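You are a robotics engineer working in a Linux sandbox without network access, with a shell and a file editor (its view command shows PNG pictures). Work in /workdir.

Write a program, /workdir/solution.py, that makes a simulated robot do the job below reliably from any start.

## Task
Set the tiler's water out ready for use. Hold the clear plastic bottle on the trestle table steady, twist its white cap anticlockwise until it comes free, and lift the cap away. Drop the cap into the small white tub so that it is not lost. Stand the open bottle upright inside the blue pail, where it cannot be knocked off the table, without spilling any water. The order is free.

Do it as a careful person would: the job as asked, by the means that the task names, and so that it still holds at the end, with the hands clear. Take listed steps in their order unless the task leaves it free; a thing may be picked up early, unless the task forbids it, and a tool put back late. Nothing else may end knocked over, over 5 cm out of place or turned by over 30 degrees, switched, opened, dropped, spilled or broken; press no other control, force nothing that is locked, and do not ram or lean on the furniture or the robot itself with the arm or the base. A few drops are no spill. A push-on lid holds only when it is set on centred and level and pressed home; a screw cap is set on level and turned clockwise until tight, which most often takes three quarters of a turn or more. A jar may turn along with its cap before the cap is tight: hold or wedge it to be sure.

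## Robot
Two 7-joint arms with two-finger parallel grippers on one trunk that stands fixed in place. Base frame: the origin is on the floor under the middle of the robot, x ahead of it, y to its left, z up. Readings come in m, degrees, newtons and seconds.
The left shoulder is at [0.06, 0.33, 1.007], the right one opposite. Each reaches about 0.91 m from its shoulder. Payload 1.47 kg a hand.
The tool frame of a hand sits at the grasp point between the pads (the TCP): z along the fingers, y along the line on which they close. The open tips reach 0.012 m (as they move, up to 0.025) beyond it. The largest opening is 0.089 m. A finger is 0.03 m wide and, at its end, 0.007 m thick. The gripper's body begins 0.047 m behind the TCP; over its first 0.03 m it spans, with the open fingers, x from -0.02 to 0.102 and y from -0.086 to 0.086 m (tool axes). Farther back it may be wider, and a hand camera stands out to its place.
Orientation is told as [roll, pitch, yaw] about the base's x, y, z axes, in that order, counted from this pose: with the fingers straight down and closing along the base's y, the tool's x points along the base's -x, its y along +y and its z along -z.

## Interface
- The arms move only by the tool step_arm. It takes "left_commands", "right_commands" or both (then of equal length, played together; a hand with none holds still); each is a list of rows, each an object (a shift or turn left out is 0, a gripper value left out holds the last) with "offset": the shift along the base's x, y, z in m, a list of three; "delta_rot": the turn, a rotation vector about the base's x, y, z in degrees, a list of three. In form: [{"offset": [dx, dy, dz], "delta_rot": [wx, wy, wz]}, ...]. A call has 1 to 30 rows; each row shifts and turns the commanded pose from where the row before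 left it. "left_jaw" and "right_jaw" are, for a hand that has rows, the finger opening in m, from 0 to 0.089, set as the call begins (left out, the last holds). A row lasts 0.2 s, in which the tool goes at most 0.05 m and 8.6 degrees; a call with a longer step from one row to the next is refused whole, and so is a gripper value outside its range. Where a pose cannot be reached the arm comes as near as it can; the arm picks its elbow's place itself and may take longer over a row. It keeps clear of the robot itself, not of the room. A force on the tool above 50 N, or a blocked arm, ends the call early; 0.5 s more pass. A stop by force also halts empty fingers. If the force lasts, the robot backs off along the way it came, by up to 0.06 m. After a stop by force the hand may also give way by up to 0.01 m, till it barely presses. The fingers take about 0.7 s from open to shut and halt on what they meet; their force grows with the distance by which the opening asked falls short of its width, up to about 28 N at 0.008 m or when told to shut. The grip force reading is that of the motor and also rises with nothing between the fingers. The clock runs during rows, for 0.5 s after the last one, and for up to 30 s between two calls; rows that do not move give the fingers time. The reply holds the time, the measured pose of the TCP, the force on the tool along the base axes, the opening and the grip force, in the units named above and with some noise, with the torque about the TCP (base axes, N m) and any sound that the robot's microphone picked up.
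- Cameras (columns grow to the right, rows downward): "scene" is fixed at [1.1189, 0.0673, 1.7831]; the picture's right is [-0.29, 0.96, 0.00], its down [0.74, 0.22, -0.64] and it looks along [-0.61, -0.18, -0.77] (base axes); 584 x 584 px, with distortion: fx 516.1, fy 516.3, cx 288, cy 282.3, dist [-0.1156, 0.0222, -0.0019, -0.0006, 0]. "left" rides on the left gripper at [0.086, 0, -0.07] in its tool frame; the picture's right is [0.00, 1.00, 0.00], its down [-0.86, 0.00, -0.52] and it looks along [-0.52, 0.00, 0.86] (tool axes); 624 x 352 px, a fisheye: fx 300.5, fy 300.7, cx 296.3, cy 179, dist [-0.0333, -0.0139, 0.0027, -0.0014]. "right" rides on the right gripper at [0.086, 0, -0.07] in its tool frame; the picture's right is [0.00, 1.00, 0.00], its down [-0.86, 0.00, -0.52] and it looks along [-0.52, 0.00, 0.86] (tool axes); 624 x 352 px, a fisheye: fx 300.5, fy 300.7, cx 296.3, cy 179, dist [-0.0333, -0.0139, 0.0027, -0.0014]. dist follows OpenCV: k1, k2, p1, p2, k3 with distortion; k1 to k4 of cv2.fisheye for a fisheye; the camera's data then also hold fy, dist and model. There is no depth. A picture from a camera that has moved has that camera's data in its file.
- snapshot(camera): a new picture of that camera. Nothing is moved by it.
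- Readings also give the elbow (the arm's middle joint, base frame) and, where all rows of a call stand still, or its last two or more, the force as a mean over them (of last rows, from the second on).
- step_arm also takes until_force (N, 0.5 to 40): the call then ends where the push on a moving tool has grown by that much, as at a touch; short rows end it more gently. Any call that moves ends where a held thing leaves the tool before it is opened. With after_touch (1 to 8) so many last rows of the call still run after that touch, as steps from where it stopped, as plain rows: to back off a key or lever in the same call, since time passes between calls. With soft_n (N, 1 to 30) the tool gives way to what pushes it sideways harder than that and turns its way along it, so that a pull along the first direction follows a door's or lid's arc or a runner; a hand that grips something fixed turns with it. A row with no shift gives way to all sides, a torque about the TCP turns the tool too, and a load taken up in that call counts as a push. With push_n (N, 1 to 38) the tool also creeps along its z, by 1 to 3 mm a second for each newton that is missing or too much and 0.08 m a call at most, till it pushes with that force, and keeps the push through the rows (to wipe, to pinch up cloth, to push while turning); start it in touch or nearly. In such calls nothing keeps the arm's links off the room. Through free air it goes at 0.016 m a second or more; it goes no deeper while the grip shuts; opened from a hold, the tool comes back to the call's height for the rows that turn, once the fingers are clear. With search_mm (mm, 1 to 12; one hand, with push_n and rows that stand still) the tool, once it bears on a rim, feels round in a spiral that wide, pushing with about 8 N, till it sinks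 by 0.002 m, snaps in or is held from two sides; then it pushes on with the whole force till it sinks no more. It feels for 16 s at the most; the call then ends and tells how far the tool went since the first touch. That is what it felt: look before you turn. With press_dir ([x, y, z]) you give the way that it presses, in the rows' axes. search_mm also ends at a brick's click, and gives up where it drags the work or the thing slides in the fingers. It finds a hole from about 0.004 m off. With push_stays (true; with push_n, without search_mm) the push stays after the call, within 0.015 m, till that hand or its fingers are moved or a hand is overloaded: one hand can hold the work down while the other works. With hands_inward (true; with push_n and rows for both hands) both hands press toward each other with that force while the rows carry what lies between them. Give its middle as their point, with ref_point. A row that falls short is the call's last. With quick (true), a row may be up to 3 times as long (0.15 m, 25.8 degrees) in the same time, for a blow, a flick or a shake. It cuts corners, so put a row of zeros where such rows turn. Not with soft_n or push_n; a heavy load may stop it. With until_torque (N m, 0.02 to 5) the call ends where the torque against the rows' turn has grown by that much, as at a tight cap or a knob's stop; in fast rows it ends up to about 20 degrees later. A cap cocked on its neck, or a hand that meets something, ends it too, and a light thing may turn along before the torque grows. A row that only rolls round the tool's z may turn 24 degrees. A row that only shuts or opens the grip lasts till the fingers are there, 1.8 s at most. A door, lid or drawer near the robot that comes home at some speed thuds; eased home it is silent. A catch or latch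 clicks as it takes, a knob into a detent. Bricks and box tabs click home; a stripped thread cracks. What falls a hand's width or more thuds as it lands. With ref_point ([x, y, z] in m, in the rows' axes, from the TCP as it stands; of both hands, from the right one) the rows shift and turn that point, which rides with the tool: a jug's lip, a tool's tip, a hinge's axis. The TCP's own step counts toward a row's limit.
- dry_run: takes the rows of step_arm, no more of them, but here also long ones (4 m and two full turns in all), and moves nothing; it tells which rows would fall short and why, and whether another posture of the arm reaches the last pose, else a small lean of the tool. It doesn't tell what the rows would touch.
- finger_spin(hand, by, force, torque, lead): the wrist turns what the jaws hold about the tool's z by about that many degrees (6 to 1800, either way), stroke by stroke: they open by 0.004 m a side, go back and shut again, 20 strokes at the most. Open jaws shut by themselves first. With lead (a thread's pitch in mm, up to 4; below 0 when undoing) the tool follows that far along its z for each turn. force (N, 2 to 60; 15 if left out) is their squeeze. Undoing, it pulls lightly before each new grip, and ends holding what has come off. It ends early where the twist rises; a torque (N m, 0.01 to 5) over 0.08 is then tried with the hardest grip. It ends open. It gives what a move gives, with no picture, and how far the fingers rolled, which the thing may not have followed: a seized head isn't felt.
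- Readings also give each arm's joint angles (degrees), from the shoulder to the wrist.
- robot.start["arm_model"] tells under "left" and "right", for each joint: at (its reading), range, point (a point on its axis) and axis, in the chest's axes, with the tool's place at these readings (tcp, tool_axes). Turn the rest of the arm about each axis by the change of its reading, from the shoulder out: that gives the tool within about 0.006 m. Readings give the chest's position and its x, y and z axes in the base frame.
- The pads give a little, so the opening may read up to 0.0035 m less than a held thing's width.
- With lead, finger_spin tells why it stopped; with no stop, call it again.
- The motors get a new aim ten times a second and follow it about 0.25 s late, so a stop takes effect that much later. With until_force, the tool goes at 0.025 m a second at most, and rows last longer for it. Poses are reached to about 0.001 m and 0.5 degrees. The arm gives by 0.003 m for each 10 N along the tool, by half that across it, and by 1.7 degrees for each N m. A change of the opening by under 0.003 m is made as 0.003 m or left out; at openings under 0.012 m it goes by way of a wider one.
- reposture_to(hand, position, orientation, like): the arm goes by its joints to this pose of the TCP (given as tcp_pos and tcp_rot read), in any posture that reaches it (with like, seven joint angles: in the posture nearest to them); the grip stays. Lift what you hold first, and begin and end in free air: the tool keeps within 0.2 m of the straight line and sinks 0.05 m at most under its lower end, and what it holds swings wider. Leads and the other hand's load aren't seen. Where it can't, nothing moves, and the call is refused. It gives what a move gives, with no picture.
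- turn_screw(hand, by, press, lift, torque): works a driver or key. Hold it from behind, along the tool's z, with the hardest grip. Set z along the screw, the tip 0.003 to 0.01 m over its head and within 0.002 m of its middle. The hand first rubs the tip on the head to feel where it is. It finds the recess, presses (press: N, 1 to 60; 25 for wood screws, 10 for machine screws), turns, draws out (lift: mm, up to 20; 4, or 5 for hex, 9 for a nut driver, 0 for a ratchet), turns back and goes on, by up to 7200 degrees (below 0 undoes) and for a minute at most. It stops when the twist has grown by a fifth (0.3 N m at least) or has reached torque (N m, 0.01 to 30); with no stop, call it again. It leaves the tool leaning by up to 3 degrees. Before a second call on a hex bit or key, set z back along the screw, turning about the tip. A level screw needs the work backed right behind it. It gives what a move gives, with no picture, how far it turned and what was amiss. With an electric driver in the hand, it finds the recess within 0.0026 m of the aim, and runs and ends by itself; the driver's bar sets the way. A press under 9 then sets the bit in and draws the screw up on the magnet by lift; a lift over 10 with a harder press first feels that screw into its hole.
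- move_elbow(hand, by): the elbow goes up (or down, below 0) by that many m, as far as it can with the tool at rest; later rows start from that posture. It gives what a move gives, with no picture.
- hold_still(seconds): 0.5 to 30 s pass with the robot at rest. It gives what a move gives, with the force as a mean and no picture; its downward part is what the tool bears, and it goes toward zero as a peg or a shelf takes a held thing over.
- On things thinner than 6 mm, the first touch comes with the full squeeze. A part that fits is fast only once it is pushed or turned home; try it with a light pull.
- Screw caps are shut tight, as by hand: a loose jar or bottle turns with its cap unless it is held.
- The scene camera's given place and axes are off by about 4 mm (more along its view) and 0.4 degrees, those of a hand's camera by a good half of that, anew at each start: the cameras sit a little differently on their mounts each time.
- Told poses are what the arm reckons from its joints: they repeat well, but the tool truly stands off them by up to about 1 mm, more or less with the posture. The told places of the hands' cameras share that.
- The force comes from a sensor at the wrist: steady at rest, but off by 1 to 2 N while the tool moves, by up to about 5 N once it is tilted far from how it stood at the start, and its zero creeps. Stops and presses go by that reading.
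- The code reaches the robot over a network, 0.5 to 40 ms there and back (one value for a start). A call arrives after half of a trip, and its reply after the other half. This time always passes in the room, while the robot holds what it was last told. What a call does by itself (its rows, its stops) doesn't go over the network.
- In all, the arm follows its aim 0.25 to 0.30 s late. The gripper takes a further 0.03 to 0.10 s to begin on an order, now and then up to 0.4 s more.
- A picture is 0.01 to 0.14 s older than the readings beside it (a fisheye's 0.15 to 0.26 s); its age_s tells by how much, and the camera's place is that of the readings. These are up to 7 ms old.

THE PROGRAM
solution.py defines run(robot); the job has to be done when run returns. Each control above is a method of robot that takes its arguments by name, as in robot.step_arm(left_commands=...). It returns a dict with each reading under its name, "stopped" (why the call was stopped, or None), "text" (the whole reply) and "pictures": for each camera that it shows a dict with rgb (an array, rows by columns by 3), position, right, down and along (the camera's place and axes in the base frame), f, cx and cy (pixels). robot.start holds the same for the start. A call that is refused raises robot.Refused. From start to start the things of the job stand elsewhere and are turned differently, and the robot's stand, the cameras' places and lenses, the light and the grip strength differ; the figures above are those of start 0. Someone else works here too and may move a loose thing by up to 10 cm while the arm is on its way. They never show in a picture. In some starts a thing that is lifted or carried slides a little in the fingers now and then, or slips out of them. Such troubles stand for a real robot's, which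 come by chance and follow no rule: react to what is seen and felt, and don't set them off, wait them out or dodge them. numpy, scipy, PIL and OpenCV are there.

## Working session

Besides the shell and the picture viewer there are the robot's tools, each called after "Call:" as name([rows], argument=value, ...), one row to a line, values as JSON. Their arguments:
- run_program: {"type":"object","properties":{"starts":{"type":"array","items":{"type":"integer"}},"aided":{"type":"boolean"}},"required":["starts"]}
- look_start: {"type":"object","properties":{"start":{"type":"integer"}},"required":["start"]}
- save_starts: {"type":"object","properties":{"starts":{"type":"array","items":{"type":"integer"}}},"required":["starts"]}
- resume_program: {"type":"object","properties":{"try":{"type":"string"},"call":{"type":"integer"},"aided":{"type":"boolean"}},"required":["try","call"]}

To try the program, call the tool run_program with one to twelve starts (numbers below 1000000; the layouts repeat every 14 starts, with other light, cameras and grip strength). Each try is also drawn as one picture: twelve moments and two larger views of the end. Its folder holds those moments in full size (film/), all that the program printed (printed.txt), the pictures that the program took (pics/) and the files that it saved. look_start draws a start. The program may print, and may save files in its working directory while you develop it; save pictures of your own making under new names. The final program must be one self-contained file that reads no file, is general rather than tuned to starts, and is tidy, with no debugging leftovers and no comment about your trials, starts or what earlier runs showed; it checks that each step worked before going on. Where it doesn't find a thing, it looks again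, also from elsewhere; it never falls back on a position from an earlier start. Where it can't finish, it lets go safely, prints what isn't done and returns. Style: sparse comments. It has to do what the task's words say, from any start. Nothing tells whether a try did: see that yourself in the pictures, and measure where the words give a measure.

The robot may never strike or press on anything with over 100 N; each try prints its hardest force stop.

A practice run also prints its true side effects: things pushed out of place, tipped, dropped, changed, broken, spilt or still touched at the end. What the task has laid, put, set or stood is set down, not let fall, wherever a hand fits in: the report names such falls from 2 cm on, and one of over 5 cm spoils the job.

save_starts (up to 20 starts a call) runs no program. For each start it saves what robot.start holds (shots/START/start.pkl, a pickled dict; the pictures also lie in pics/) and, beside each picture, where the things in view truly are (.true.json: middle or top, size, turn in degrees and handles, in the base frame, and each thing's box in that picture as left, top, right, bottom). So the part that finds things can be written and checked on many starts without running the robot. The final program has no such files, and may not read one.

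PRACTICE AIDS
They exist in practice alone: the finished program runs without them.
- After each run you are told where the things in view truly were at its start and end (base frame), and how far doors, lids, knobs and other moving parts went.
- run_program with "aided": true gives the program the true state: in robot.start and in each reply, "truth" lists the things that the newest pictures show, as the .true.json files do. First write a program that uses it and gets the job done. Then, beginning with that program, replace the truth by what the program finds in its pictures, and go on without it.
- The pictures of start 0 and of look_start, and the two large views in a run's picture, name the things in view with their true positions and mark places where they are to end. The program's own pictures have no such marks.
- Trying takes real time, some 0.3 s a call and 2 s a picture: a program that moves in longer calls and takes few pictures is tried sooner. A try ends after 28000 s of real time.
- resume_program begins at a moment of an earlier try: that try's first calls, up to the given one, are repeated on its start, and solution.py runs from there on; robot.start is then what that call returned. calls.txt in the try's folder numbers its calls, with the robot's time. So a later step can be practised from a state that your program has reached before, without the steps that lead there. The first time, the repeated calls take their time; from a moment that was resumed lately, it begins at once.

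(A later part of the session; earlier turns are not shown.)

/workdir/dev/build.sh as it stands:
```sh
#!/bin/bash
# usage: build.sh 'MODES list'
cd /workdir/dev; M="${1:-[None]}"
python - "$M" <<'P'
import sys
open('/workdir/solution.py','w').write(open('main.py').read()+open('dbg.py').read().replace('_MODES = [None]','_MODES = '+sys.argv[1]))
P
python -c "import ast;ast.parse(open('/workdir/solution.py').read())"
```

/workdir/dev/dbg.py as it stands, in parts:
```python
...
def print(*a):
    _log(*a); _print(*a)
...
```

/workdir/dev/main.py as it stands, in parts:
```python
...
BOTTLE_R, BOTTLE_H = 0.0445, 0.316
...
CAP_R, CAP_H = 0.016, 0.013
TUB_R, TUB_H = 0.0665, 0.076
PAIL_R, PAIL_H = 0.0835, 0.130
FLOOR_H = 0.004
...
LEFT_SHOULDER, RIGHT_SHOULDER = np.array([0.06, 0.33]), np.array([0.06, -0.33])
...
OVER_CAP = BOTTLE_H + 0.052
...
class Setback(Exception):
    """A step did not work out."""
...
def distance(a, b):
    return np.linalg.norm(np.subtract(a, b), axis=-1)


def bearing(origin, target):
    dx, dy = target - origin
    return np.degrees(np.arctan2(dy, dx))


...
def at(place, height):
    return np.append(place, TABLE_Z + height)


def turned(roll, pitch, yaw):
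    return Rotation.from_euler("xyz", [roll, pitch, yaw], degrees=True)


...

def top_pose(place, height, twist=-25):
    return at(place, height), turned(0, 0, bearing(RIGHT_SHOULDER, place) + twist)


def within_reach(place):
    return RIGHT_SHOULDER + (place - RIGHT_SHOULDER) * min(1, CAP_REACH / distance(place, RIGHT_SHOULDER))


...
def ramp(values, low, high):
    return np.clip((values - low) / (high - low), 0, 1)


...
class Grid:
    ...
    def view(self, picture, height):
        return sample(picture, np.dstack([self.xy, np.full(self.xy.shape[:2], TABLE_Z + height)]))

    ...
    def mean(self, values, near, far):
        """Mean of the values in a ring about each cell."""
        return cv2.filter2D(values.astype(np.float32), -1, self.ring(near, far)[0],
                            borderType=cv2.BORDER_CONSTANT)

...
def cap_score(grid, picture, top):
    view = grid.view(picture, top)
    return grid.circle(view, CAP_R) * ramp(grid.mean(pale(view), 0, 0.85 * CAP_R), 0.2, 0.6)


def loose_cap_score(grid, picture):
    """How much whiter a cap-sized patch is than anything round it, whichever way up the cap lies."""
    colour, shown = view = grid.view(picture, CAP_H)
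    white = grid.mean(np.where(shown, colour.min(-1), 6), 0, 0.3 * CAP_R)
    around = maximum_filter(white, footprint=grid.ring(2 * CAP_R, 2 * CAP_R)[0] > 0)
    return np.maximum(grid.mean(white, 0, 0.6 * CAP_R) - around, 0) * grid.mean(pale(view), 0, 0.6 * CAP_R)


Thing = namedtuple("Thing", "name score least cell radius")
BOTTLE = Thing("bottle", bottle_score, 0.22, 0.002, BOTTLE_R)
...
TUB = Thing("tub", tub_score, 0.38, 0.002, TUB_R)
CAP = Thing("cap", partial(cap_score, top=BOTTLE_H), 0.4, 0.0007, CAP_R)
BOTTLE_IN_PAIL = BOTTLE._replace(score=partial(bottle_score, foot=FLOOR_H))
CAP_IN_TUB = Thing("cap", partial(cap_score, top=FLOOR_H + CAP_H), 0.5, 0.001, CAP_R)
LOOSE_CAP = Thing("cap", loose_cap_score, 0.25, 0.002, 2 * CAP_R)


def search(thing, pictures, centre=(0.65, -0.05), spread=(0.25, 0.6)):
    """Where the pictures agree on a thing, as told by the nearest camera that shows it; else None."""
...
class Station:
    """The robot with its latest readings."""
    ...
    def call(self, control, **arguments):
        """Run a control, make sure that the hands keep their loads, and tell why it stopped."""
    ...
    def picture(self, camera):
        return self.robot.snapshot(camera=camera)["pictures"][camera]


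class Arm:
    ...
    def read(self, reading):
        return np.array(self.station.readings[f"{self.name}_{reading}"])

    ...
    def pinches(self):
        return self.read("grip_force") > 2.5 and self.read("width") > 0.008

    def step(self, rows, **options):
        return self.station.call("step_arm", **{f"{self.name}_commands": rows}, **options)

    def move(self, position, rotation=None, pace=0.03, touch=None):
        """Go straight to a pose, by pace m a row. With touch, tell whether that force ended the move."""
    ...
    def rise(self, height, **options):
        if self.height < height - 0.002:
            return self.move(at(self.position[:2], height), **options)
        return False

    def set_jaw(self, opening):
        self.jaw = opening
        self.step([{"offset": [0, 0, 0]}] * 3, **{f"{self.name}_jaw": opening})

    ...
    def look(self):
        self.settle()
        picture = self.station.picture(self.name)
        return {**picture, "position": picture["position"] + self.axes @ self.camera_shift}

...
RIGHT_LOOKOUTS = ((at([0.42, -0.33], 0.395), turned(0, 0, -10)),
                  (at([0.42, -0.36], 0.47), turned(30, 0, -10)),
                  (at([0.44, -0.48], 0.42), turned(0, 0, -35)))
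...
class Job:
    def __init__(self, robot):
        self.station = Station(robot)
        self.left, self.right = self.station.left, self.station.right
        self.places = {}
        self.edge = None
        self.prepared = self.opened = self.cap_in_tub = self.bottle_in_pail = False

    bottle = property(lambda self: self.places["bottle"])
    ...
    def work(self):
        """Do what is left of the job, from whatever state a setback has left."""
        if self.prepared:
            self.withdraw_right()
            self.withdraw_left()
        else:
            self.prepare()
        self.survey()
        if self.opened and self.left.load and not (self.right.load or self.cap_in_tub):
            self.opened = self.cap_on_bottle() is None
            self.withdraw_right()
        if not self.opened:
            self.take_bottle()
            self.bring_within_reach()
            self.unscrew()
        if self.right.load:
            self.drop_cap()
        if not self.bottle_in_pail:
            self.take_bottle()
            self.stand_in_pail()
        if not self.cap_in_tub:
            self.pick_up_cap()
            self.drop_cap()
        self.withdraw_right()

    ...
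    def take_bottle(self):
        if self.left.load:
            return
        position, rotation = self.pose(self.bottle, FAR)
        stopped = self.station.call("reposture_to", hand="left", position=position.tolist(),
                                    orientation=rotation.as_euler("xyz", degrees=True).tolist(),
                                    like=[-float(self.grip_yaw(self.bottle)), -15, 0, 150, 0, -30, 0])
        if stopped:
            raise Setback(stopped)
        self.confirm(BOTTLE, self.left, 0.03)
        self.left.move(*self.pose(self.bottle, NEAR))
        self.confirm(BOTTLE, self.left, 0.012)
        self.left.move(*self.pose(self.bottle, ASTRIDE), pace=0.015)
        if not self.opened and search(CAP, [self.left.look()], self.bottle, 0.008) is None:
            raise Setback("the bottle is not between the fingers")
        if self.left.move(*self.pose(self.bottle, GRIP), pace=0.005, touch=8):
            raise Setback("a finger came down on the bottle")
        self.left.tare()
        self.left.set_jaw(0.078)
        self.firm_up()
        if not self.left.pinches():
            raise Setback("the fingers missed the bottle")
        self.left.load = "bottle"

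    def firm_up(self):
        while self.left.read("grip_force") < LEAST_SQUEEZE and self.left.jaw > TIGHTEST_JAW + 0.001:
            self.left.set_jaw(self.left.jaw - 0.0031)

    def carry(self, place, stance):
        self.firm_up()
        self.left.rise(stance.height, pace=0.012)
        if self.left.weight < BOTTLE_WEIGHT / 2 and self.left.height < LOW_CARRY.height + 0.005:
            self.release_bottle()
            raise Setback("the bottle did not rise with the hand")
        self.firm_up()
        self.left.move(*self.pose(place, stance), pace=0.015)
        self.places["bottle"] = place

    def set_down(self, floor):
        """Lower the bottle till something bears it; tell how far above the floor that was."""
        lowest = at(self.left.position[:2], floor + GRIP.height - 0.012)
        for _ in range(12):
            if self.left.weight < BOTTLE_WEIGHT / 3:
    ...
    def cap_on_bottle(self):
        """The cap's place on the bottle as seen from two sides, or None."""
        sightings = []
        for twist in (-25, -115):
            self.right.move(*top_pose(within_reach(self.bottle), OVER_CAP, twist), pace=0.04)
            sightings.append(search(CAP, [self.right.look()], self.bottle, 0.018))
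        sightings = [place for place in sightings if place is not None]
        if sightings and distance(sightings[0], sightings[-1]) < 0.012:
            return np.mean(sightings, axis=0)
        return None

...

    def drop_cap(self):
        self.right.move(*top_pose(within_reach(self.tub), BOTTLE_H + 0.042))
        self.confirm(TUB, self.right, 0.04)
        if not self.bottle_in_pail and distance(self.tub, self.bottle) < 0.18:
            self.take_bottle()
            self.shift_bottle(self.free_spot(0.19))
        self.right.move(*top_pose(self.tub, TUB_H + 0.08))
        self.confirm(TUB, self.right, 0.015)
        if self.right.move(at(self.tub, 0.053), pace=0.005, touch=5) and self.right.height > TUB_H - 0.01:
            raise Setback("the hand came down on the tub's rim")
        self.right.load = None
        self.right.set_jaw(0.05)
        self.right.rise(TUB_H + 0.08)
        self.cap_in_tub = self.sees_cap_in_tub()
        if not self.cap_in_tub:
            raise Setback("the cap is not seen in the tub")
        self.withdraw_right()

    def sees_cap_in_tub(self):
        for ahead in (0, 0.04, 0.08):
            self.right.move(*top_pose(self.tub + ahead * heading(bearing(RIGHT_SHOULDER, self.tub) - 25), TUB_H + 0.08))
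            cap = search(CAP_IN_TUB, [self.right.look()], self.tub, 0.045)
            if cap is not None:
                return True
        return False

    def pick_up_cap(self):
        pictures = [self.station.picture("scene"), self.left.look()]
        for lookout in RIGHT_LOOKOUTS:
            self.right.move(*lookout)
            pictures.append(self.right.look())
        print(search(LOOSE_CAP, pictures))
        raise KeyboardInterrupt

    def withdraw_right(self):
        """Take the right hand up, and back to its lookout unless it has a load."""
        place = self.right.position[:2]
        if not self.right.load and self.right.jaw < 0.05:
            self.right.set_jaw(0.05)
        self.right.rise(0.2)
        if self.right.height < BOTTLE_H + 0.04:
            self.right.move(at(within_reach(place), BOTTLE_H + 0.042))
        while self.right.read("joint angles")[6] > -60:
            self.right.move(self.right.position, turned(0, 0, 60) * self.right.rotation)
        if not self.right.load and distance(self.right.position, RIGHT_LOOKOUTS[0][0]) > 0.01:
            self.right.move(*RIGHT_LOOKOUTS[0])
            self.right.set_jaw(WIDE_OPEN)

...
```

```bash
cd /workdir/dev; python - <<'E'
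s=open('main.py').read()
a=s.index('def loose_cap_score'); b=s.index('Thing = namedtuple(')
s=s[:a]+'''def plain_cap_score(grid, picture):
    """The cap's top is plain; the pale ring of the bare neck is not."""
    grey = grid.view(picture, BOTTLE_H)[0].mean(-1)
    variance = grid.mean(grey ** 2, 0, 0.75 * CAP_R) - grid.mean(grey, 0, 0.75 * CAP_R) ** 2
    return cap_score(grid, picture, BOTTLE_H) * ramp(variance, 0.08 ** 2, 0.05 ** 2)


def loose_cap_score(grid, picture):
    white = grid.view(picture, CAP_H)[0].min(-1)
    contrast = grid.mean(white, 0, 0.9 * CAP_R) - grid.mean(white, 1.3 * CAP_R, 1.9 * CAP_R)
    return cap_score(grid, picture, CAP_H) * ramp(contrast, 0.05, 0.3)


'''+s[b:]
s=s.replace('''CAP = Thing("cap", partial(cap_score, top=BOTTLE_H), 0.4, 0.0007, CAP_R)
BOTTLE_IN_PAIL = BOTTLE._replace(score=partial(bottle_score, foot=FLOOR_H))
CAP_IN_TUB = Thing("cap", partial(cap_score, top=FLOOR_H + CAP_H), 0.5, 0.001, CAP_R)
LOOSE_CAP = Thing("cap", loose_cap_score, 0.25, 0.002, 2 * CAP_R)
''','''BOTTLE_IN_PAIL = BOTTLE._replace(score=partial(bottle_score, foot=FLOOR_H))
CAP_FROM_SIDE = Thing("cap", partial(cap_score, top=BOTTLE_H), 0.4, 0.0007, CAP_R)
CAP_FROM_ABOVE = CAP_FROM_SIDE._replace(score=plain_cap_score)
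CAP_IN_TUB = Thing("cap", partial(cap_score, top=FLOOR_H + CAP_H), 0.55, 0.001, CAP_R)
CAP_ON_TABLE = Thing("cap", loose_cap_score, 0.5, 0.002, 2 * CAP_R)
''')
s=s.replace("search(CAP, [self.left.look()]","search(CAP_FROM_SIDE, [self.left.look()]").replace("search(CAP, [self.right.look()]","search(CAP_FROM_ABOVE, [self.right.look()]")
s=s.replace('''def top_pose(place, height, twist=-25):
    return at(place, height), turned(0, 0, bearing(RIGHT_SHOULDER, place) + twist)
''','''def top_pose(place, height, twist=-25):
    """The right hand pointing down; at the end of its reach it leans outward."""
    lean = np.clip(300 * (distance(place, RIGHT_SHOULDER) - 0.68), 0, 25)
    return at(place, height), turned(0, -lean, bearing(RIGHT_SHOULDER, place)) * turned(0, 0, twist)
''')
a=s.index('        self.firm_up()\n        self.right.jaw = 0\n'); b=s.index('    def drop_cap(self):')
s=s[:a]+'''        self.firm_up()
        if not (self.twisted and self.lift_cap()):
            self.twisted = True
            self.right.jaw = 0
            stopped = self.station.call("finger_spin", hand="right", by=-900, force=25, torque=1.0, lead=-3)
            if not self.lift_cap():
                raise Setback(f"the cap has not come free ({stopped or 'no stop'})")
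        self.opened = True
        self.right.load = "cap"

    def lift_cap(self):
        """Pull lightly at the cap; tell whether it came away."""
        if not self.right.pinches():
            self.right.set_jaw(0)
        if not self.right.pinches():
            raise Setback("the fingers missed the cap")
        seat = self.right.position
        if self.right.rise(BOTTLE_H + 0.042, pace=0.004, touch=6):
            self.right.move(seat)
            return False
        return True

'''+s[b:]
s=s.replace("self.prepared = self.opened =","self.prepared = self.twisted = self.opened =")
a=s.index('    def pick_up_cap(self):'); b=s.index('    def withdraw_right(self):')
s=s[:a]+'''    def recover_cap(self):
        """Find a cap that has got away; unless it lies in the tub, take it there."""
        self.cap_in_tub = self.sees_cap_in_tub()
        if self.cap_in_tub:
            return
        self.withdraw_right()
        pictures = [self.station.picture("scene"), self.left.look()]
        for lookout in RIGHT_LOOKOUTS:
            self.right.move(*lookout)
            pictures.append(self.right.look())
        cap = search(CAP_ON_TABLE, pictures)
        if cap is None:
            raise Setback("the cap is not to be seen")
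        twist = max(self.untried_twists or [-25], key=partial(self.room_for_hand, cap))
        self.untried_twists = [other for other in self.untried_twists if other != twist]
        self.right.move(*top_pose(within_reach(cap), OVER_CAP, twist))
        self.right.set_jaw(0.056)
        if self.right.move(*top_pose(cap, 0.16, twist), pace=0.005, touch=5):
            raise Setback("the way down to the cap is blocked")
        cap = search(CAP_ON_TABLE, [self.right.look()], cap, 0.03)
        if cap is None:
            raise Setback("the cap is not where it was")
        self.right.move(*top_pose(cap, 0.16, twist))
        if self.right.move(*top_pose(cap, 0.027, twist), pace=0.005, touch=4) and self.right.height > 0.031:
            raise Setback("the way down to the cap is blocked")
        self.right.set_jaw(0)
        if not self.right.pinches():
            raise Setback("the fingers missed the cap")
        self.right.load = "cap"
        self.withdraw_right()
        self.drop_cap()

    def room_for_hand(self, place, twist):
        corners = np.array([[-0.1, 0, 0], [0, 0.08, 0], [0, -0.08, 0]])
        corners = place + top_pose(place, 0, twist)[1].apply(corners)[:, :2]
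        return min(distance(corners, self.tub).min() - TUB_R, distance(corners, self.pail).min() - PAIL_R, 0.03)

'''+s[b:]
s=s.replace('''        if not self.cap_in_tub:
            self.pick_up_cap()
            self.drop_cap()
''','''        if not self.cap_in_tub:
            self.recover_cap()
''')
s=s.replace('''        self.edge = None
        self.prepared''','''        self.edge = None
        self.untried_twists = list(range(-25, -300, -45))
        self.prepared''')
s=s.replace('''        self.cap_in_tub = self.sees_cap_in_tub()
        if not self.cap_in_tub:
            raise Setback("the cap is not seen in the tub")
''','''        self.cap_in_tub = self.sees_cap_in_tub()
        if not self.cap_in_tub:
            raise Setback("the cap is not seen in the tub")
''')
open('main.py','w').write(s)
E
./build.sh '[("cap",0),("cap",0.3),("cap",0.6)]'; sed -n '/def work/,/def prepare/p' main.py
```

```text
    def work(self):
        """Do what is left of the job, from whatever state a setback has left."""
        if self.prepared:
            self.withdraw_right()
            self.withdraw_left()
        else:
            self.prepare()
        self.survey()
        if self.opened and self.left.load and not (self.right.load or self.cap_in_tub):
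            self.opened = self.cap_on_bottle() is None
            self.withdraw_right()
        if not self.opened:
            self.take_bottle()
            self.bring_within_reach()
            self.unscrew()
        if self.right.load:
            self.drop_cap()
        if not self.bottle_in_pail:
            self.take_bottle()
            self.stand_in_pail()
        if not self.cap_in_tub:
            self.recover_cap()
        self.withdraw_right()

    def prepare(self):
```

Call:
run_program(starts=[8,26,2,6,7,9,3,11], aided=true)

```text
start 8: the program ran to its end; ended at 253 s after 139 calls; force stops 0; side effects: none; picture: runs/017_start8/film.png
truly, at the start (base frame, m): water bottle middle [0.598, -0.16, 0.881], turned -61.0 degrees; lid middle [0.598, -0.16, 1.035], turned -61.0 degrees; batch tub middle [0.639, -0.361, 0.763], turned -106.0 degrees; mixing pail middle [0.638, 0.183, 0.79], turned 54.0 degrees
truly, at the end (base frame, m): water bottle middle [0.635, 0.189, 0.885], turned -29.0 degrees; lid middle [0.641, -0.361, 0.735], turned -30.0 degrees; batch tub middle [0.639, -0.361, 0.763], turned -106.0 degrees; mixing pail middle [0.638, 0.183, 0.79], turned 54.0 degrees
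truly, parts that move: breaker lever turns from 0 (shut) to 9 (open) degrees: -0 at the start, -0 to -0 on the way, -0 at the end; scoring lever turns from 0 (shut) to 45 (open) degrees: -0 at the start, -0 to -0 on the way, -0 at the end; scoring wheel turns from 0 (shut) to 360 (open) degrees: -0 at the start, -0 to -0 on the way, -0 at the end; mitre guide turns from 0 (shut) to 45 (open) degrees: 0 at the start, 0 to 0 on the way, 0 at the end; cutter carriage slides from 0 (shut) to 645 (open) mm: 0 at the start, 0 to 0 on the way, 0 at the end; nipper handle turns from 0 (shut) to 12 (open) degrees: -0 at the start, -0 to -0 on the way, -0 at the end
Setback: the cap slipped from the fingers.
Setback: the cap has not come free (the twist at the wrist rose to the torque asked for).
Done: the cap is in the tub and the open bottle stands in the pail.

start 26: the program ran to its end; ended at 418 s after 373 calls; force stops 0; side effects: none; picture: runs/017_start26/film.png
truly, at the start (base frame, m): water bottle middle [0.689, 0.028, 0.881], turned 42.0 degrees; lid middle [0.689, 0.028, 1.035], turned 42.0 degrees; batch tub middle [0.67, -0.27, 0.763], turned 2.0 degrees; mixing pail middle [0.609, 0.201, 0.79], turned 176.0 degrees
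truly, at the end (base frame, m): water bottle middle [0.613, 0.206, 0.885], turned 53.0 degrees; lid middle [0.616, 0.205, 1.043], turned 142.0 degrees; batch tub middle [0.67, -0.27, 0.763], turned 2.0 degrees; mixing pail middle [0.609, 0.201, 0.79], turned 176.0 degrees
truly, parts that move: breaker lever turns from 0 (shut) to 9 (open) degrees: -0 at the start, -0 to -0 on the way, -0 at the end; mitre guide turns from 0 (shut) to 45 (open) degrees: 0 at the start, 0 to 0 on the way, 0 at the end; scoring lever turns from 0 (shut) to 45 (open) degrees: -0 at the start, -0 to -0 on the way, -0 at the end; cutter carriage slides from 0 (shut) to 645 (open) mm: 0 at the start, 0 to 0 on the way, 0 at the end
Setback: the cap slipped from the fingers.
Setback: the cap is not to be seen.
Setback: the cap is not to be seen.
Setback: the cap is not to be seen.
Setback: the cap is not to be seen.
Setback: the cap is not to be seen.
Setback: the cap is not to be seen.
Setback: the cap is not to be seen.
Setback: the cap is not to be seen.
Setback: the cap is not to be seen.
Not done: the cap is not in the tub

start 2: the program ran to its end; ended at 166 s after 104 calls; force stops 0; side effects: bottle a/cap was dropped, not set down; picture: runs/017_start2/film.png
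truly, at the start (base frame, m): water bottle middle [0.653, 0.059, 0.881], turned -178.0 degrees; lid middle [0.653, 0.059, 1.035], turned -178.0 degrees; batch tub middle [0.652, -0.176, 0.763], turned 36.0 degrees; mixing pail middle [0.671, 0.244, 0.79], turned -113.0 degrees
truly, at the end (base frame, m): water bottle middle [0.669, 0.239, 0.885], turned -176.0 degrees; lid middle [0.632, -0.152, 0.735], turned -59.0 degrees; batch tub middle [0.652, -0.177, 0.763], turned 36.0 degrees; mixing pail middle [0.671, 0.244, 0.79], turned -113.0 degrees
truly, parts that move: breaker lever turns from 0 (shut) to 9 (open) degrees: -0 at the start, -0 to -0 on the way, -0 at the end; nipper handle turns from 0 (shut) to 12 (open) degrees: -0 at the start, -0 to -0 on the way, -0 at the end
Setback: the cap slipped from the fingers.
Done: the cap is in the tub and the open bottle stands in the pail.

start 6: the program ran to its end; ended at 212 s after 132 calls; force stops 0; side effects: none; picture: runs/017_start6/film.png
truly, at the start (base frame, m): water bottle middle [0.701, -0.057, 0.881], turned -8.0 degrees; lid middle [0.701, -0.057, 1.035], turned -8.0 degrees; batch tub middle [0.699, -0.354, 0.763], turned -127.0 degrees; mixing pail middle [0.68, 0.128, 0.79], turned -49.0 degrees
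truly, at the end (base frame, m): water bottle middle [0.678, 0.126, 0.885], turned 2.0 degrees; lid middle [0.699, -0.353, 0.735], turned 95.0 degrees; batch tub middle [0.699, -0.354, 0.763], turned -127.0 degrees; mixing pail middle [0.68, 0.128, 0.79], turned -49.0 degrees
truly, parts that move: breaker lever turns from 0 (shut) to 9 (open) degrees: -0 at the start, -0 to -0 on the way, -0 at the end; nipper handle turns from 0 (shut) to 12 (open) degrees: -0 at the start, -0 to -0 on the way, -0 at the end; mitre guide turns from 0 (shut) to 45 (open) degrees: 0 at the start, 0 to 0 on the way, 0 at the end; scoring lever turns from 0 (shut) to 45 (open) degrees: -0 at the start, -0 to -0 on the way, -0 at the end; cutter carriage slides from 0 (shut) to 645 (open) mm: 0 at the start, 0 to 0 on the way, 0 at the end; scoring wheel turns from 0 (shut) to 360 (open) degrees: -0 at the start, -0 to -0 on the way, -0 at the end
Setback: the cap slipped from the fingers.
Done: the cap is in the tub and the open bottle stands in the pail.

start 7: the program ran to its end; ended at 213 s after 132 calls; force stops 0; side effects: none; picture: runs/017_start7/film.png
truly, at the start (base frame, m): water bottle middle [0.664, -0.19, 0.881], turned 10.0 degrees; lid middle [0.664, -0.19, 1.035], turned 10.0 degrees; batch tub middle [0.607, -0.455, 0.763], turned -92.0 degrees; mixing pail middle [0.632, -0.007, 0.79], turned 99.0 degrees
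truly, at the end (base frame, m): water bottle middle [0.635, 0.001, 0.885], turned 20.0 degrees; lid middle [0.608, -0.454, 0.735], turned 115.0 degrees; batch tub middle [0.607, -0.455, 0.763], turned -92.0 degrees; mixing pail middle [0.632, -0.007, 0.79], turned 99.0 degrees
truly, parts that move: breaker lever turns from 0 (shut) to 9 (open) degrees: -0 at the start, -0 to -0 on the way, -0 at the end; scoring lever turns from 0 (shut) to 45 (open) degrees: -0 at the start, -0 to -0 on the way, -0 at the end; mitre guide turns from 0 (shut) to 45 (open) degrees: 0 at the start, 0 to 0 on the way, 0 at the end; scoring wheel turns from 0 (shut) to 360 (open) degrees: -0 at the start, -0 to -0 on the way, -0 at the end; cutter carriage slides from 0 (shut) to 645 (open) mm: 0 at the start, 0 to 0 on the way, 0 at the end
Setback: the cap slipped from the fingers.
Done: the cap is in the tub and the open bottle stands in the pail.

start 9: the program ran to its end; ended at 215 s after 139 calls; force stops 0; side effects: none; picture: runs/017_start9/film.png
truly, at the start (base frame, m): water bottle middle [0.574, -0.076, 0.881], turned 166.0 degrees; lid middle [0.574, -0.076, 1.035], turned 166.0 degrees; batch tub middle [0.605, -0.39, 0.763], turned -76.0 degrees; mixing pail middle [0.602, 0.122, 0.79], turned 72.0 degrees
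truly, at the end (base frame, m): water bottle middle [0.6, 0.123, 0.885], turned 179.0 degrees; lid middle [0.558, -0.476, 0.735], turned -99.0 degrees; batch tub middle [0.557, -0.476, 0.763], turned -76.0 degrees; mixing pail middle [0.602, 0.122, 0.79], turned 72.0 degrees
truly, parts that move: breaker lever turns from 0 (shut) to 9 (open) degrees: -0 at the start, -0 to -0 on the way, -0 at the end; scoring lever turns from 0 (shut) to 45 (open) degrees: -0 at the start, -0 to -0 on the way, -0 at the end; scoring wheel turns from 0 (shut) to 360 (open) degrees: -0 at the start, -0 to -0 on the way, -0 at the end; mitre guide turns from 0 (shut) to 45 (open) degrees: 0 at the start, 0 to 0 on the way, 0 at the end; cutter carriage slides from 0 (shut) to 645 (open) mm: 0 at the start, 0 to 0 on the way, 0 at the end
Setback: the cap slipped from the fingers.
Setback: the tub is not where it was.
Done: the cap is in the tub and the open bottle stands in the pail.

start 3: the program ran to its end; ended at 214 s after 130 calls; force stops 0; side effects: none; picture: runs/017_start3/film.png
truly, at the start (base frame, m): water bottle middle [0.619, -0.043, 0.881], turned 149.0 degrees; lid middle [0.619, -0.043, 1.035], turned 149.0 degrees; batch tub middle [0.606, -0.391, 0.763], turned 56.0 degrees; mixing pail middle [0.64, 0.35, 0.79], turned -24.0 degrees
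truly, at the end (base frame, m): water bottle middle [0.646, 0.349, 0.885], turned 169.0 degrees; lid middle [0.607, -0.391, 0.735], turned -164.0 degrees; batch tub middle [0.606, -0.391, 0.763], turned 56.0 degrees; mixing pail middle [0.64, 0.35, 0.79], turned -24.0 degrees
truly, parts that move: breaker lever turns from 0 (shut) to 9 (open) degrees: -0 at the start, -0 to -0 on the way, -0 at the end; nipper handle turns from 0 (shut) to 12 (open) degrees: -0 at the start, -0 to -0 on the way, -0 at the end; mitre guide turns from 0 (shut) to 45 (open) degrees: 0 at the start, 0 to 0 on the way, 0 at the end; cutter carriage slides from 0 (shut) to 645 (open) mm: 0 at the start, 0 to 0 on the way, 0 at the end; scoring lever turns from 0 (shut) to 45 (open) degrees: -0 at the start, -0 to -0 on the way, -0 at the end
Setback: the cap slipped from the fingers.
Done: the cap is in the tub and the open bottle stands in the pail.

start 11: the program ran to its end; ended at 212 s after 134 calls; force stops 0; side effects: none; picture: runs/017_start11/film.png
truly, at the start (base frame, m): water bottle middle [0.597, -0.099, 0.881], turned 94.0 degrees; lid middle [0.597, -0.099, 1.035], turned 94.0 degrees; batch tub middle [0.655, -0.37, 0.763], turned -120.0 degrees; mixing pail middle [0.641, 0.128, 0.79], turned -120.0 degrees
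truly, at the end (base frame, m): water bottle middle [0.642, 0.134, 0.885], turned 115.0 degrees; lid middle [0.71, -0.338, 0.735], turned -160.0 degrees; batch tub middle [0.709, -0.341, 0.763], turned -121.0 degrees; mixing pail middle [0.641, 0.128, 0.79], turned -120.0 degrees
truly, parts that move: breaker lever turns from 0 (shut) to 9 (open) degrees: -0 at the start, -0 to -0 on the way, -0 at the end; scoring lever turns from 0 (shut) to 45 (open) degrees: -0 at the start, -0 to -0 on the way, -0 at the end; mitre guide turns from 0 (shut) to 45 (open) degrees: 0 at the start, 0 to 0 on the way, 0 at the end; cutter carriage slides from 0 (shut) to 645 (open) mm: 0 at the start, 0 to 0 on the way, 0 at the end; scoring wheel turns from 0 (shut) to 360 (open) degrees: -0 at the start, -0 to -0 on the way, -0 at the end
Setback: the cap slipped from the fingers.
Setback: the tub is not where it was.
Done: the cap is in the tub and the open bottle stands in the pail.
```

```bash
cd /workdir; for s in 9 11; do echo == $s; grep -B10 -A8 "TRUE batch" runs/017_start$s/log.txt | cut -c1-200; done
```

```text
== 9
#100 t=158.0 recover_cap  r [0.4404, -0.48, 1.145] [-0.4, 0.0, -35.1] F[0.1, 0.1, 0.0] w0.0889 g0.0 q[43, -21, -50, 99, -16, 94, -152] | F[1.0, 0.0, -0.7] g0.0
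  #102 snap right
    see cap [ 0.5846 -0.2817] max [0.94, 0.9, 0.88, 0.88, 0.86] err [-7.4 -3.7]
#103 t=162.6 recover_cap  r [0.5849, -0.2838, 1.0936] [0.1, 0.1, -64.9] F[-0.1, -0.1, 0.3] w0.0889 g0.0 q[44, 14, -46, 83, 10, 87, -117] | F[0.8, 0.0, -0.4] g0.1
#104 t=164.2 recover_cap  r [0.5848, -0.2834, 1.0925] [0.1, 0.1, -64.9] F[-0.1, 0.0, 0.2] w0.056 g0.2 q[44, 14, -46, 84, 10, 87, -117] | F[0.8, -0.2, -0.4] g0.1
#105 t=170.9 recover_cap  r [0.585, -0.283, 0.9463] [0.1, 0.1, -64.9] F[0.0, 0.4, 0.1] w0.056 g0.2 q[46, 16, -45, 106, 13, 64, -119] | F[0.8, -0.1, -0.6] g0.0
#106 t=174.8 recover_cap  r [0.5854, -0.2811, 0.885] [0.1, 0.1, -64.9] F[0.3, 0.2, 0.1] w0.056 g0.1 q[45, 21, -44, 110, 18, 55, -122] | F[0.7, 0.1, -0.5] g0.0
  #108 snap right
    see cap [ 0.59   -0.2763] max [0.95] err [-2.   1.7]
#109 t=176.6 recover_cap  r [0.5899, -0.2761, 0.8852] [-0.4, 0.0, -64.2] F[-0.1, 0.1, -0.1] w0.056 g0.0 q[45, 22, -43, 109, 18, 56, -123] | F[0.7, 0.1, -0.4] g0.1
      TRUE batch tub [0.605, -0.39, 0.763] -> [0.557, -0.476, 0.763] tilt 0
#110 t=182.5 recover_cap  r [0.5903, -0.2765, 0.7523] [0.2, -0.3, -64.2] F[-0.2, 0.0, 0.2] w0.056 g0.0 q[39, 37, -35, 112, 31, 40, -131] | F[1.1, 0.0, -0.2] g0.1
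#111 t=184.1 recover_cap  r [0.5903, -0.2762, 0.7526] [0.2, -0.3, -64.2] F[-0.2, 0.2, 0.2] w0.0325 g28.1 q[39, 37, -35, 113, 31, 40, -131] | F[0.8, -0.1, -0.3] g0.0
      TRUE lid [0.591, -0.279, 0.732] -> [0.591, -0.278, 0.905] tilt 1
#112 t=186.6 recover_cap>withdraw_right  r [0.5904, -0.2761, 0.9239] [0.3, 0.1, -64.1] F[0.2, -0.1, -0.3] w0.0325 g28.0 q[46, 19, -45, 106, 15, 61, -121] | F[0.8, 0.2, -0.4] g0.0
      TRUE lid [0.591, -0.278, 0.905] -> [0.591, -0.279, 1.064] tilt 1
#113 t=188.5 recover_cap>withdraw_right  r [0.59, -0.2763, 1.0832] [0.4, 0.1, -64.1] F[-0.1, 0.1, 0.1] w0.0325 g27.2 q[45, 15, -47, 84, 11, 85, -118] | F[0.7, 0.3, -0.3] g0.0
      TRUE lid [0.591, -0.279, 1.064] -> [0.608, -0.389, 1.064] tilt 1
#114 t=190.2 recover_cap>drop_cap  r [0.6052, -0.3875, 1.0831] [0.0, -0.2, -31.0] F[-0.1, 0.0, -0.1] w0.0325 g27.0 q[31, 19, -47, 79, 14, 87, -164] | F[0.8, 0.1, -0.4] g0.1
== 11
#95 t=155.2 recover_cap  r [0.4402, -0.48, 1.1453] [0.1, -0.1, -35.4] F[0.0, 0.1, 0.3] w0.0888 g0.0 q[43, -21, -50, 99, -16, 94, -151] | F[0.1, 0.2, 0.2] g0.0
  #97 snap right
    see cap [ 0.6541 -0.232 ] max [0.97, 0.92, 0.81, 0.82, 0.8] err [-6.9 -3. ]
#98 t=159.8 recover_cap  r [0.6547, -0.2322, 1.0934] [0.0, 0.1, -60.8] F[0.3, 0.2, 0.1] w0.0888 g0.1 q[34, 36, -46, 54, 26, 98, -122] | F[0.1, 0.2, 0.2] g0.1
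#99 t=161.3 recover_cap  r [0.6546, -0.2322, 1.0935] [0.1, 0.1, -60.8] F[0.1, 0.1, 0.0] w0.056 g0.1 q[34, 36, -46, 54, 26, 98, -122] | F[0.2, 0.1, 0.3] g0.0
#100 t=167.9 recover_cap  r [0.6547, -0.2324, 0.9434] [0.0, 0.1, -60.8] F[0.0, 0.4, 0.1] w0.056 g0.1 q[44, 36, -48, 84, 27, 73, -126] | F[0.1, 0.3, 0.2] g0.0
#101 t=170.9 recover_cap  r [0.6537, -0.2317, 0.8845] [0.0, 0.1, -60.3] F[0.1, 0.4, 0.4] w0.056 g0.1 q[44, 38, -45, 89, 29, 65, -128] | F[0.2, 0.4, 0.4] g0.1
  #103 snap right
    see cap [ 0.66   -0.2279] max [0.96] err [-1.   1.1]
#104 t=172.7 recover_cap  r [0.659, -0.2286, 0.8847] [0.0, 0.1, -60.4] F[0.1, 0.2, 0.2] w0.056 g0.0 q[43, 39, -44, 87, 29, 66, -127] | F[0.1, 0.5, 0.4] g0.1
      TRUE batch tub [0.655, -0.37, 0.763] -> [0.709, -0.341, 0.763] tilt 0
#105 t=178.6 recover_cap  r [0.66, -0.2285, 0.7527] [0.0, 0.1, -60.3] F[0.0, 0.2, 0.2] w0.056 g0.1 q[40, 51, -39, 91, 38, 52, -132] | F[0.0, 0.3, 0.3] g0.0
#106 t=180.2 recover_cap  r [0.6601, -0.2286, 0.753] [0.0, 0.1, -60.3] F[-0.1, 0.3, 0.1] w0.0324 g27.2 q[40, 51, -39, 91, 38, 52, -132] | F[0.1, 0.4, 0.4] g0.0
      TRUE lid [0.661, -0.229, 0.732] -> [0.66, -0.229, 0.904] tilt 0
#107 t=181.9 recover_cap>withdraw_right  r [0.6596, -0.2283, 0.925] [-0.4, -0.1, -60.4] F[0.1, 0.2, -0.3] w0.0324 g28.4 q[43, 37, -46, 83, 27, 71, -126] | F[0.2, 0.5, 0.5] g0.1
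      TRUE lid [0.66, -0.229, 0.904] -> [0.66, -0.229, 1.061] tilt 0
#108 t=183.7 recover_cap>withdraw_right  r [0.6598, -0.2279, 1.0822] [-0.3, -0.1, -60.4] F[0.3, 0.2, -0.2] w0.0324 g28.0 q[34, 37, -45, 54, 25, 97, -122] | F[0.3, 0.4, 0.5] g0.0
      TRUE lid [0.66, -0.229, 1.061] -> [0.658, -0.372, 1.063] tilt 0
#109 t=185.5 recover_cap>drop_cap  r [0.6568, -0.3716, 1.0839] [0.1, 0.1, -29.0] F[0.3, 0.3, 0.5] w0.0324 g27.2 q[21, 33, -43, 60, 22, 95, -166] | F[0.0, 0.4, 0.7] g0.1
```

```bash
cd /workdir; echo == 8; grep -B4 -A200 "cap slipped" runs/017_start8/log.txt | grep -E "TRUE lid|see cap|unscrew|Setback" | head -32| cut -c1-250; echo == 26;  grep -B4 -A200 "cap slipped" runs/017_start26/log.txt | grep -E "TRUE lid|see cap|unscrew|Setback" | head -22| cut -c1-250; ls runs/017_start26/pics/*right.png | sed -n 5,14p
```

```text
== 8
      TRUE lid [0.601, -0.159, 1.046] -> [0.6, -0.159, 1.072] tilt 0
#40 t=78.3 unscrew>lift_cap  r [0.5994, -0.1593, 1.0829] [-0.4, 0.7, -17.8] F[0.1, 0.1, 0.0] w0.0324 g27.7 q[33, 21, -21, 72, 7, 89, -149] | F[-0.5, -0.2, 0.3] g13.4
      TRUE lid [0.6, -0.159, 1.072] -> [0.6, -0.159, 1.038] tilt 0
Setback: the cap slipped from the fingers.
    see cap [ 0.601  -0.1597] max [0.81] err [ 1.  -0.7]
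    see cap [ 0.598  -0.1606] max [0.74] err [-2.  -1.6]
#61 t=105.4 unscrew>cap_on_bottle  r [0.5956, -0.1633, 1.0948] [-0.1, 0.0, -7.8] F[0.2, 0.2, 0.3] w0.0888 g0.0 q[44, 21, -36, 72, 12, 90, -162] | F[-0.4, -0.7, 0.6] g13.4
    see cap [ 0.601  -0.1597] max [0.81] err [ 1.  -0.7]
#64 t=110.2 unscrew>cap_on_bottle  r [0.5977, -0.1603, 1.0929] [0.0, 0.0, -97.5] F[0.3, 0.3, 0.8] w0.0888 g0.1 q[53, 26, -50, 71, 19, 92, -76] | F[0.3, -0.2, 0.2] g13.9
    see cap [ 0.5982 -0.1611] max [0.71] err [-1.8 -2.1]
#67 t=112.5 unscrew  r [0.5974, -0.1613, 1.0925] [0.0, 0.0, -97.5] F[0.2, 0.0, 0.3] w0.06 g0.0 q[53, 25, -50, 72, 19, 91, -76] | F[0.1, -0.3, 0.4] g13.7
#68 t=113.3 unscrew  r [0.5999, -0.1602, 1.0716] [0.0, 0.0, -97.5] F[-0.1, 0.1, 0.6] w0.06 g0.1 q[54, 25, -50, 76, 19, 88, -76] | F[-0.1, -0.4, 0.2] g13.4
#69 t=114.8 unscrew  r [0.5998, -0.1598, 1.0479] [0.0, 0.0, -97.5] F[0.3, 0.0, 0.5] w0.06 g0.0 q[56, 25, -52, 80, 20, 84, -77] | F[0.6, -1.1, 0.4] g13.3
#70 t=116.3 unscrew>lift_cap  r [0.5997, -0.1598, 1.0476] [0.0, 0.0, -97.5] F[0.7, 0.1, 0.5] w0.0324 g27.4 q[56, 25, -52, 80, 20, 84, -77] | F[0.2, -1.0, 0.4] g13.9
      TRUE lid [0.6, -0.159, 1.038] -> [0.6, -0.16, 1.045] tilt 1
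#71 t=117.4 unscrew>lift_cap  r [0.6004, -0.1606, 1.0537] [0.4, 0.3, -97.6] F[0.4, -0.5, 6.4] w0.0324 g28.1 q[56, 25, -52, 80, 20, 84, -77] | F[-0.5, -1.0, 0.7] g13.2 STOP stopped in row 3 (right hand): the force on the tool changed by as much as was
#72 t=118.2 unscrew>lift_cap  r [0.5999, -0.1608, 1.0536] [0.5, 0.6, -97.6] F[0.1, -0.8, 14.8] w0.0324 g27.6 q[56, 24, -52, 80, 19, 84, -77] | F[-1.1, -1.2, 0.6] g13.5
#73 t=118.9 unscrew>lift_cap  r [0.6004, -0.1603, 1.0537] [0.7, 0.8, -97.6] F[-0.8, -1.8, 23.4] w0.0324 g28.2 q[56, 24, -51, 80, 20, 83, -77] | F[-0.5, -1.0, 0.4] g13.4
#74 t=120.2 unscrew>lift_cap  r [0.6004, -0.1599, 1.0456] [0.5, 0.1, -97.8] F[0.6, -1.9, 22.0] w0.0343 g27.8 q[56, 25, -51, 81, 19, 83, -77] | F[-1.0, -1.4, 0.8] g13.7
#75 t=146.7 unscrew finger_spin r [0.6005, -0.1561, 1.0468] [0.3, -0.4, -139.0] F[0.0, 0.1, 0.3] w0.0504 g0.1 q[48, 22, -39, 80, 14, 83, -32] | F[0.3, 0.6, 0.0] g15.2 STOP the twist at the wrist rose to the torque asked for
#76 t=148.3 unscrew>lift_cap  r [0.6004, -0.1561, 1.0468] [0.2, -0.4, -139.0] F[0.0, 0.2, 0.5] w0.0324 g27.7 q[48, 22, -39, 80, 14, 83, -32] | F[0.6, 0.6, 0.1] g14.4
#77 t=149.4 unscrew>lift_cap  r [0.5996, -0.1568, 1.0468] [0.2, -0.5, -139.0] F[-0.9, -0.1, 0.3] w0.0324 g28.1 q[48, 22, -39, 80, 14, 83, -32] | F[0.4, 0.2, 0.5] g14.6 STOP stopped in row 3 (right hand): the force on the tool changed by as much as wa
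#78 t=150.1 unscrew>lift_cap  r [0.6005, -0.156, 1.047] [0.2, -0.6, -139.0] F[-1.1, -1.0, 0.1] w0.0324 g28.0 q[48, 23, -39, 79, 14, 83, -32] | F[0.2, 1.1, 0.6] g14.8
Setback: the cap has not come free (the twist at the wrist rose to the torque asked for).
#92 t=165.6 unscrew>cap_on_bottle  r [0.5968, -0.1627, 1.0939] [-0.2, -0.1, -8.1] F[0.0, -0.1, 0.5] w0.0888 g0.1 q[42, 21, -32, 72, 11, 90, -161] | F[-0.6, 0.2, 0.1] g14.6
    see cap [ 0.5988 -0.1591] max [0.79] err [ 1.8 -0.1]
#95 t=169.5 unscrew>cap_on_bottle  r [0.5963, -0.1627, 1.0939] [0.1, 0.0, -97.4] F[0.1, -0.1, 0.3] w0.0888 g0.0 q[51, 24, -47, 72, 17, 91, -76] | F[-0.7, -0.2, 0.2] g14.4
    see cap [ 0.5955 -0.1606] max [0.73] err [-1.5 -1.6]
#98 t=171.9 unscrew  r [0.5964, -0.1626, 1.0941] [0.1, 0.0, -97.2] F[0.0, -0.1, 0.3] w0.06 g0.0 q[51, 24, -47, 72, 17, 91, -76] | F[-0.7, -0.1, 0.4] g14.3
#99 t=172.6 unscrew  r [0.5973, -0.1604, 1.0701] [0.1, 0.0, -97.3] F[0.1, -0.3, 0.3] w0.06 g0.1 q[52, 23, -47, 77, 17, 87, -76] | F[-0.8, 0.1, 0.5] g14.5
#100 t=174.2 unscrew  r [0.5971, -0.1593, 1.049] [0.1, 0.0, -97.2] F[0.2, -0.1, 0.4] w0.06 g0.1 q[53, 23, -46, 81, 16, 83, -75] | F[-0.9, 0.1, 0.5] g14.1
#101 t=175.7 unscrew>lift_cap  r [0.597, -0.1593, 1.0491] [0.1, 0.0, -97.2] F[0.4, 0.0, 0.5] w0.0319 g27.6 q[53, 23, -46, 81, 16, 83, -75] | F[-0.9, 0.0, 0.4] g14.1
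== 26
      TRUE lid [0.597, -0.027, 1.046] -> [0.598, -0.027, 1.073] tilt 1
#45 t=86.2 unscrew>lift_cap  r [0.5977, -0.0277, 1.0829] [-0.1, -0.4, -5.6] F[0.1, 0.1, -0.5] w0.0324 g27.0 q[32, 34, -4, 52, 2, 95, -146] | F[-0.2, 0.9, -5.0] g14.7
      TRUE lid [0.598, -0.027, 1.073] -> [0.601, -0.027, 1.039] tilt 25
Setback: the cap slipped from the fingers.
    see cap None max [0.05]
    see cap None max [0.2]
      TRUE lid [0.601, -0.028, 1.039] -> [0.601, -0.028, 1.212] tilt 26
      TRUE lid [0.601, -0.028, 1.212] -> [0.626, 0.192, 1.212] tilt 27
      TRUE lid [0.626, 0.191, 1.212] -> [0.619, 0.204, 1.212] tilt 27
      TRUE lid [0.619, 0.204, 1.212] -> [0.62, 0.204, 1.065] tilt 26
      TRUE lid [0.62, 0.204, 1.065] -> [0.619, 0.204, 1.043] tilt 26
    see cap None max [0.23]
    see cap None max [0.22]
    see cap None max [0.21]
    see cap None max [0.43, 0.36, 0.35, 0.31, 0.29]
Setback: the cap is not to be seen.
    see cap None max [0.24]
    see cap None max [0.21]
    see cap None max [0.19]
    see cap None max [0.43, 0.36, 0.35, 0.3, 0.3]
Setback: the cap is not to be seen.
    see cap None max [0.24]
runs/017_start26/pics/044_right.png
runs/017_start26/pics/047_right.png
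runs/017_start26/pics/066_right.png
runs/017_start26/pics/070_right.png
runs/017_start26/pics/074_right.png
runs/017_start26/pics/083_right.png
runs/017_start26/pics/087_right.png
runs/017_start26/pics/102_right.png
runs/017_start26/pics/105_right.png
runs/017_start26/pics/108_right.png
```

```bash
cd /workdir/dev; grep -n "" ../runs/017_start8/calls.txt | sed -n 38,46p; cat > e9.py <<'E'

def run(robot):
    st = Station(robot); R = st.right
    Z = [{"offset": [0, 0, 0]}]
    def lid():
        t = [x for x in st.readings.get("truth", []) if x["name"] == "lid"]
        return t and (t[0]["centre"], t[0].get("tilt"))
    def show(tag):
        r = st.readings
        print(tag, "z", r["right_tcp_pos"][2], "F", r["right_contact_force"], "Tz", r["right_torque"][2], "w", r["right_width"], r["right_grip_force"], r["stopped"] and r["stopped"][:60], r.get("heard") or "", lid())
    cap = np.array([0.6, -0.1595]); rot = turned(0, 0, -97)
    for k in range(12):
        R.set_jaw(0.06); R.move(at(cap, BOTTLE_H + 0.042), rot); show(f"--- {k}")
        if lid()[0][2] < 1: break
        R.move(at(cap, BOTTLE_H + 0.010), pace=0.005, touch=4)
        R.set_jaw(0.027); show("  shut")
        if k % 3 == 0: R.step([{"offset": [0, 0, 0.004]}] * 6, until_force=12); show("  plain")
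        elif k % 3 == 1: R.step([{"offset": [0, 0, 0.002], "delta_rot": [0, 0, 5]}] * 12, until_force=12); show("  twist")
        else: R.step([{"offset": [0, 0, 0.001]}] * 24, until_force=12); show("  slow")
E
cat main.py e9.py > ../solution.py
```

```text
38:38 43.1 s step_arm
39:39 76.3 s finger_spin
40:40 78.3 s step_arm
41:41 79.4 s step_arm
42:42 81.0 s step_arm
43:43 82.5 s step_arm
44:44 85.1 s step_arm
45:45 86.6 s step_arm
46:46 86.6 s snapshot
```

Call:
resume_program(try="017_start8", call=43, aided=true)

```text
start 8: the program ran to its end; ended at 116 s after 17 calls; force stops 0; side effects: bottle a is still touched; bottle a/cap is still touched; picture: runs/018_start8/film.png
truly, at the start (base frame, m): water bottle middle [0.598, -0.16, 0.881], turned -61.0 degrees; lid middle [0.598, -0.16, 1.035], turned -61.0 degrees; batch tub middle [0.639, -0.361, 0.763], turned -106.0 degrees; mixing pail middle [0.638, 0.183, 0.79], turned 54.0 degrees
truly, at the end (base frame, m): water bottle middle [0.599, -0.16, 0.882], turned -59.0 degrees; lid middle [0.584, -0.101, 0.942], turned -14.0 degrees; batch tub middle [0.639, -0.361, 0.763], turned -106.0 degrees; mixing pail middle [0.638, 0.183, 0.79], turned 54.0 degrees; marked tile middle [0.99, -0.157, 0.775], turned -90.0 degrees; tile cutter middle [0.956, -0.24, 0.808], turned -90.0 degrees; breaker lever middle [0.953, 0.096, 0.81], turned to -0.0 degrees (shut 0.0, open 9.0)
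truly, parts that move: breaker lever turns from 0 (shut) to 9 (open) degrees: -0 at the start, -0 to -0 on the way, -0 at the end
--- 0 z 1.0826 F [0.2, 0.4, 0.2] Tz 0.01 w 0.0604 0.0 None  ([0.6, -0.159, 1.038], 0)
  shut z 1.0523 F [0.2, 0.2, 2.7] Tz 0.01 w 0.0324 16.5 None  ([0.6, -0.159, 1.038], 0)
  plain z 1.076 F [0.2, 0.2, 0.0] Tz 0.01 w 0.0324 16.7 None  ([0.6, -0.16, 1.062], 0)
--- 1 z 1.0827 F [0.0, 0.1, 0.2] Tz 0.01 w 0.0595 0.0 None  ([0.6, -0.159, 1.038], 1)
  shut z 1.0512 F [0.2, 0.7, 0.3] Tz 0.0 w 0.0324 17.0 None  ([0.6, -0.159, 1.038], 0)
  twist z 1.0752 F [0.1, 0.1, 0.1] Tz 0.0 w 0.0319 16.0 None  ([0.598, -0.159, 1.062], 0)
--- 2 z 1.0832 F [0.0, 0.1, 0.4] Tz 0.01 w 0.0604 0.0 None  ([0.599, -0.155, 1.039], 29)
  shut z 1.0514 F [-0.8, 0.1, 0.5] Tz 0.0 w 0.034 23.9 None  ([0.6, -0.156, 1.039], 27)
  slow z 1.0746 F [0.0, 0.0, 0.0] Tz 0.01 w 0.034 24.1 None  ([0.6, -0.155, 1.062], 27)
--- 3 z 1.0828 F [0.1, 0.2, -0.3] Tz 0.0 w 0.0604 0.0 None  ([0.584, -0.101, 0.942], 172)
```

```bash
cd /workdir/dev; python - <<'E'
s=open('e9.py').read()
a=s.index('    for k in range(12)')
s=s[:a]+'''    for k in range(18):
        R.set_jaw(0.06); R.move(at(cap, BOTTLE_H + 0.03), rot); l = lid()
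        if l[0][2] < 1: break
        R.move(at(cap, BOTTLE_H + (0.010, 0.007)[k // 2 % 2]), pace=0.005, touch=4)
        R.set_jaw(0.027)
        if k % 2 == 0: R.step([{"offset": [0, 0, 0.004]}] * 6, until_force=12); show(f"{k} {l} plain")
        else: R.step([{"offset": [0, 0, 0.002], "delta_rot": [0, 0, 5]}] * 12, until_force=12); show(f"{k} {l} twist")
        if not st.readings["stopped"]: R.move(R.position + [0, 0, 1.055 - lid()[0][2]])
'''
open('e9.py','w').write(s)
E
cat main.py e9.py > ../solution.py
```

```text
(no output)
```

Call:
resume_program(try="017_start8", call=43, aided=true)

```text
start 8: the program ran to its end; ended at 106 s after 14 calls; force stops 0; side effects: bottle a is still touched; bottle a/cap was dropped, not set down; picture: runs/019_start8/film.png
truly, at the start (base frame, m): water bottle middle [0.598, -0.16, 0.881], turned -61.0 degrees; lid middle [0.598, -0.16, 1.035], turned -61.0 degrees; batch tub middle [0.639, -0.361, 0.763], turned -106.0 degrees; mixing pail middle [0.638, 0.183, 0.79], turned 54.0 degrees
truly, at the end (base frame, m): water bottle middle [0.599, -0.159, 0.882], turned -59.0 degrees; lid middle [0.597, -0.297, 0.731], turned -82.0 degrees; batch tub middle [0.639, -0.361, 0.763], turned -106.0 degrees; mixing pail middle [0.638, 0.183, 0.79], turned 54.0 degrees; marked tile middle [0.99, -0.157, 0.775], turned -90.0 degrees; tile cutter middle [0.956, -0.24, 0.808], turned -90.0 degrees; breaker lever middle [0.953, 0.096, 0.81], turned to -0.0 degrees (shut 0.0, open 9.0)
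truly, parts that move: breaker lever turns from 0 (shut) to 9 (open) degrees: -0 at the start, -0 to -0 on the way, -0 at the end
0 ([0.6, -0.159, 1.038], 0) plain z 1.0748 F [-0.1, 0.2, 0.5] Tz 0.01 w 0.0324 16.8 None  ([0.6, -0.159, 1.062], 0)
1 ([0.6, -0.159, 1.038], 1) twist z 1.0751 F [0.0, 0.0, 0.2] Tz 0.0 w 0.0319 15.7 None  ([0.598, -0.159, 1.062], 0)
```

```bash
cd /workdir/dev; python - <<'E'
s=open('e9.py').read()
a=s.index('    for k in range(18)')
s=s[:a]+'''    for k in range(24):
        R.set_jaw(0.06); R.move(at(cap, BOTTLE_H + 0.03), rot); l = lid()
        if l[0][2] < 1: break
        h = (0.010, 0.007)[k // 2 % 2]; jaw = (0.027, 0)[k // 4 % 2]
        R.move(at(cap, BOTTLE_H + h), pace=0.005, touch=4)
        R.set_jaw(jaw)
        if k % 2 == 0: R.step([{"offset": [0, 0, 0.004]}] * 6, until_force=12); show(f"{k} {h} {l} plain")
        else: R.step([{"offset": [0, 0, 0.002], "delta_rot": [0, 0, 5]}] * 12, until_force=12); show(f"{k} {h} {l} twist")
        if not st.readings["stopped"]:
            b = [x for x in st.readings["truth"] if x["name"] == "water bottle"][0]["centre"]
            R.move(R.position + np.array([0.6, -0.1593, 1.056]) - lid()[0])
'''
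open('e9.py','w').write(s)
E
cat main.py e9.py > ../solution.py
```

```text
(no output)
```

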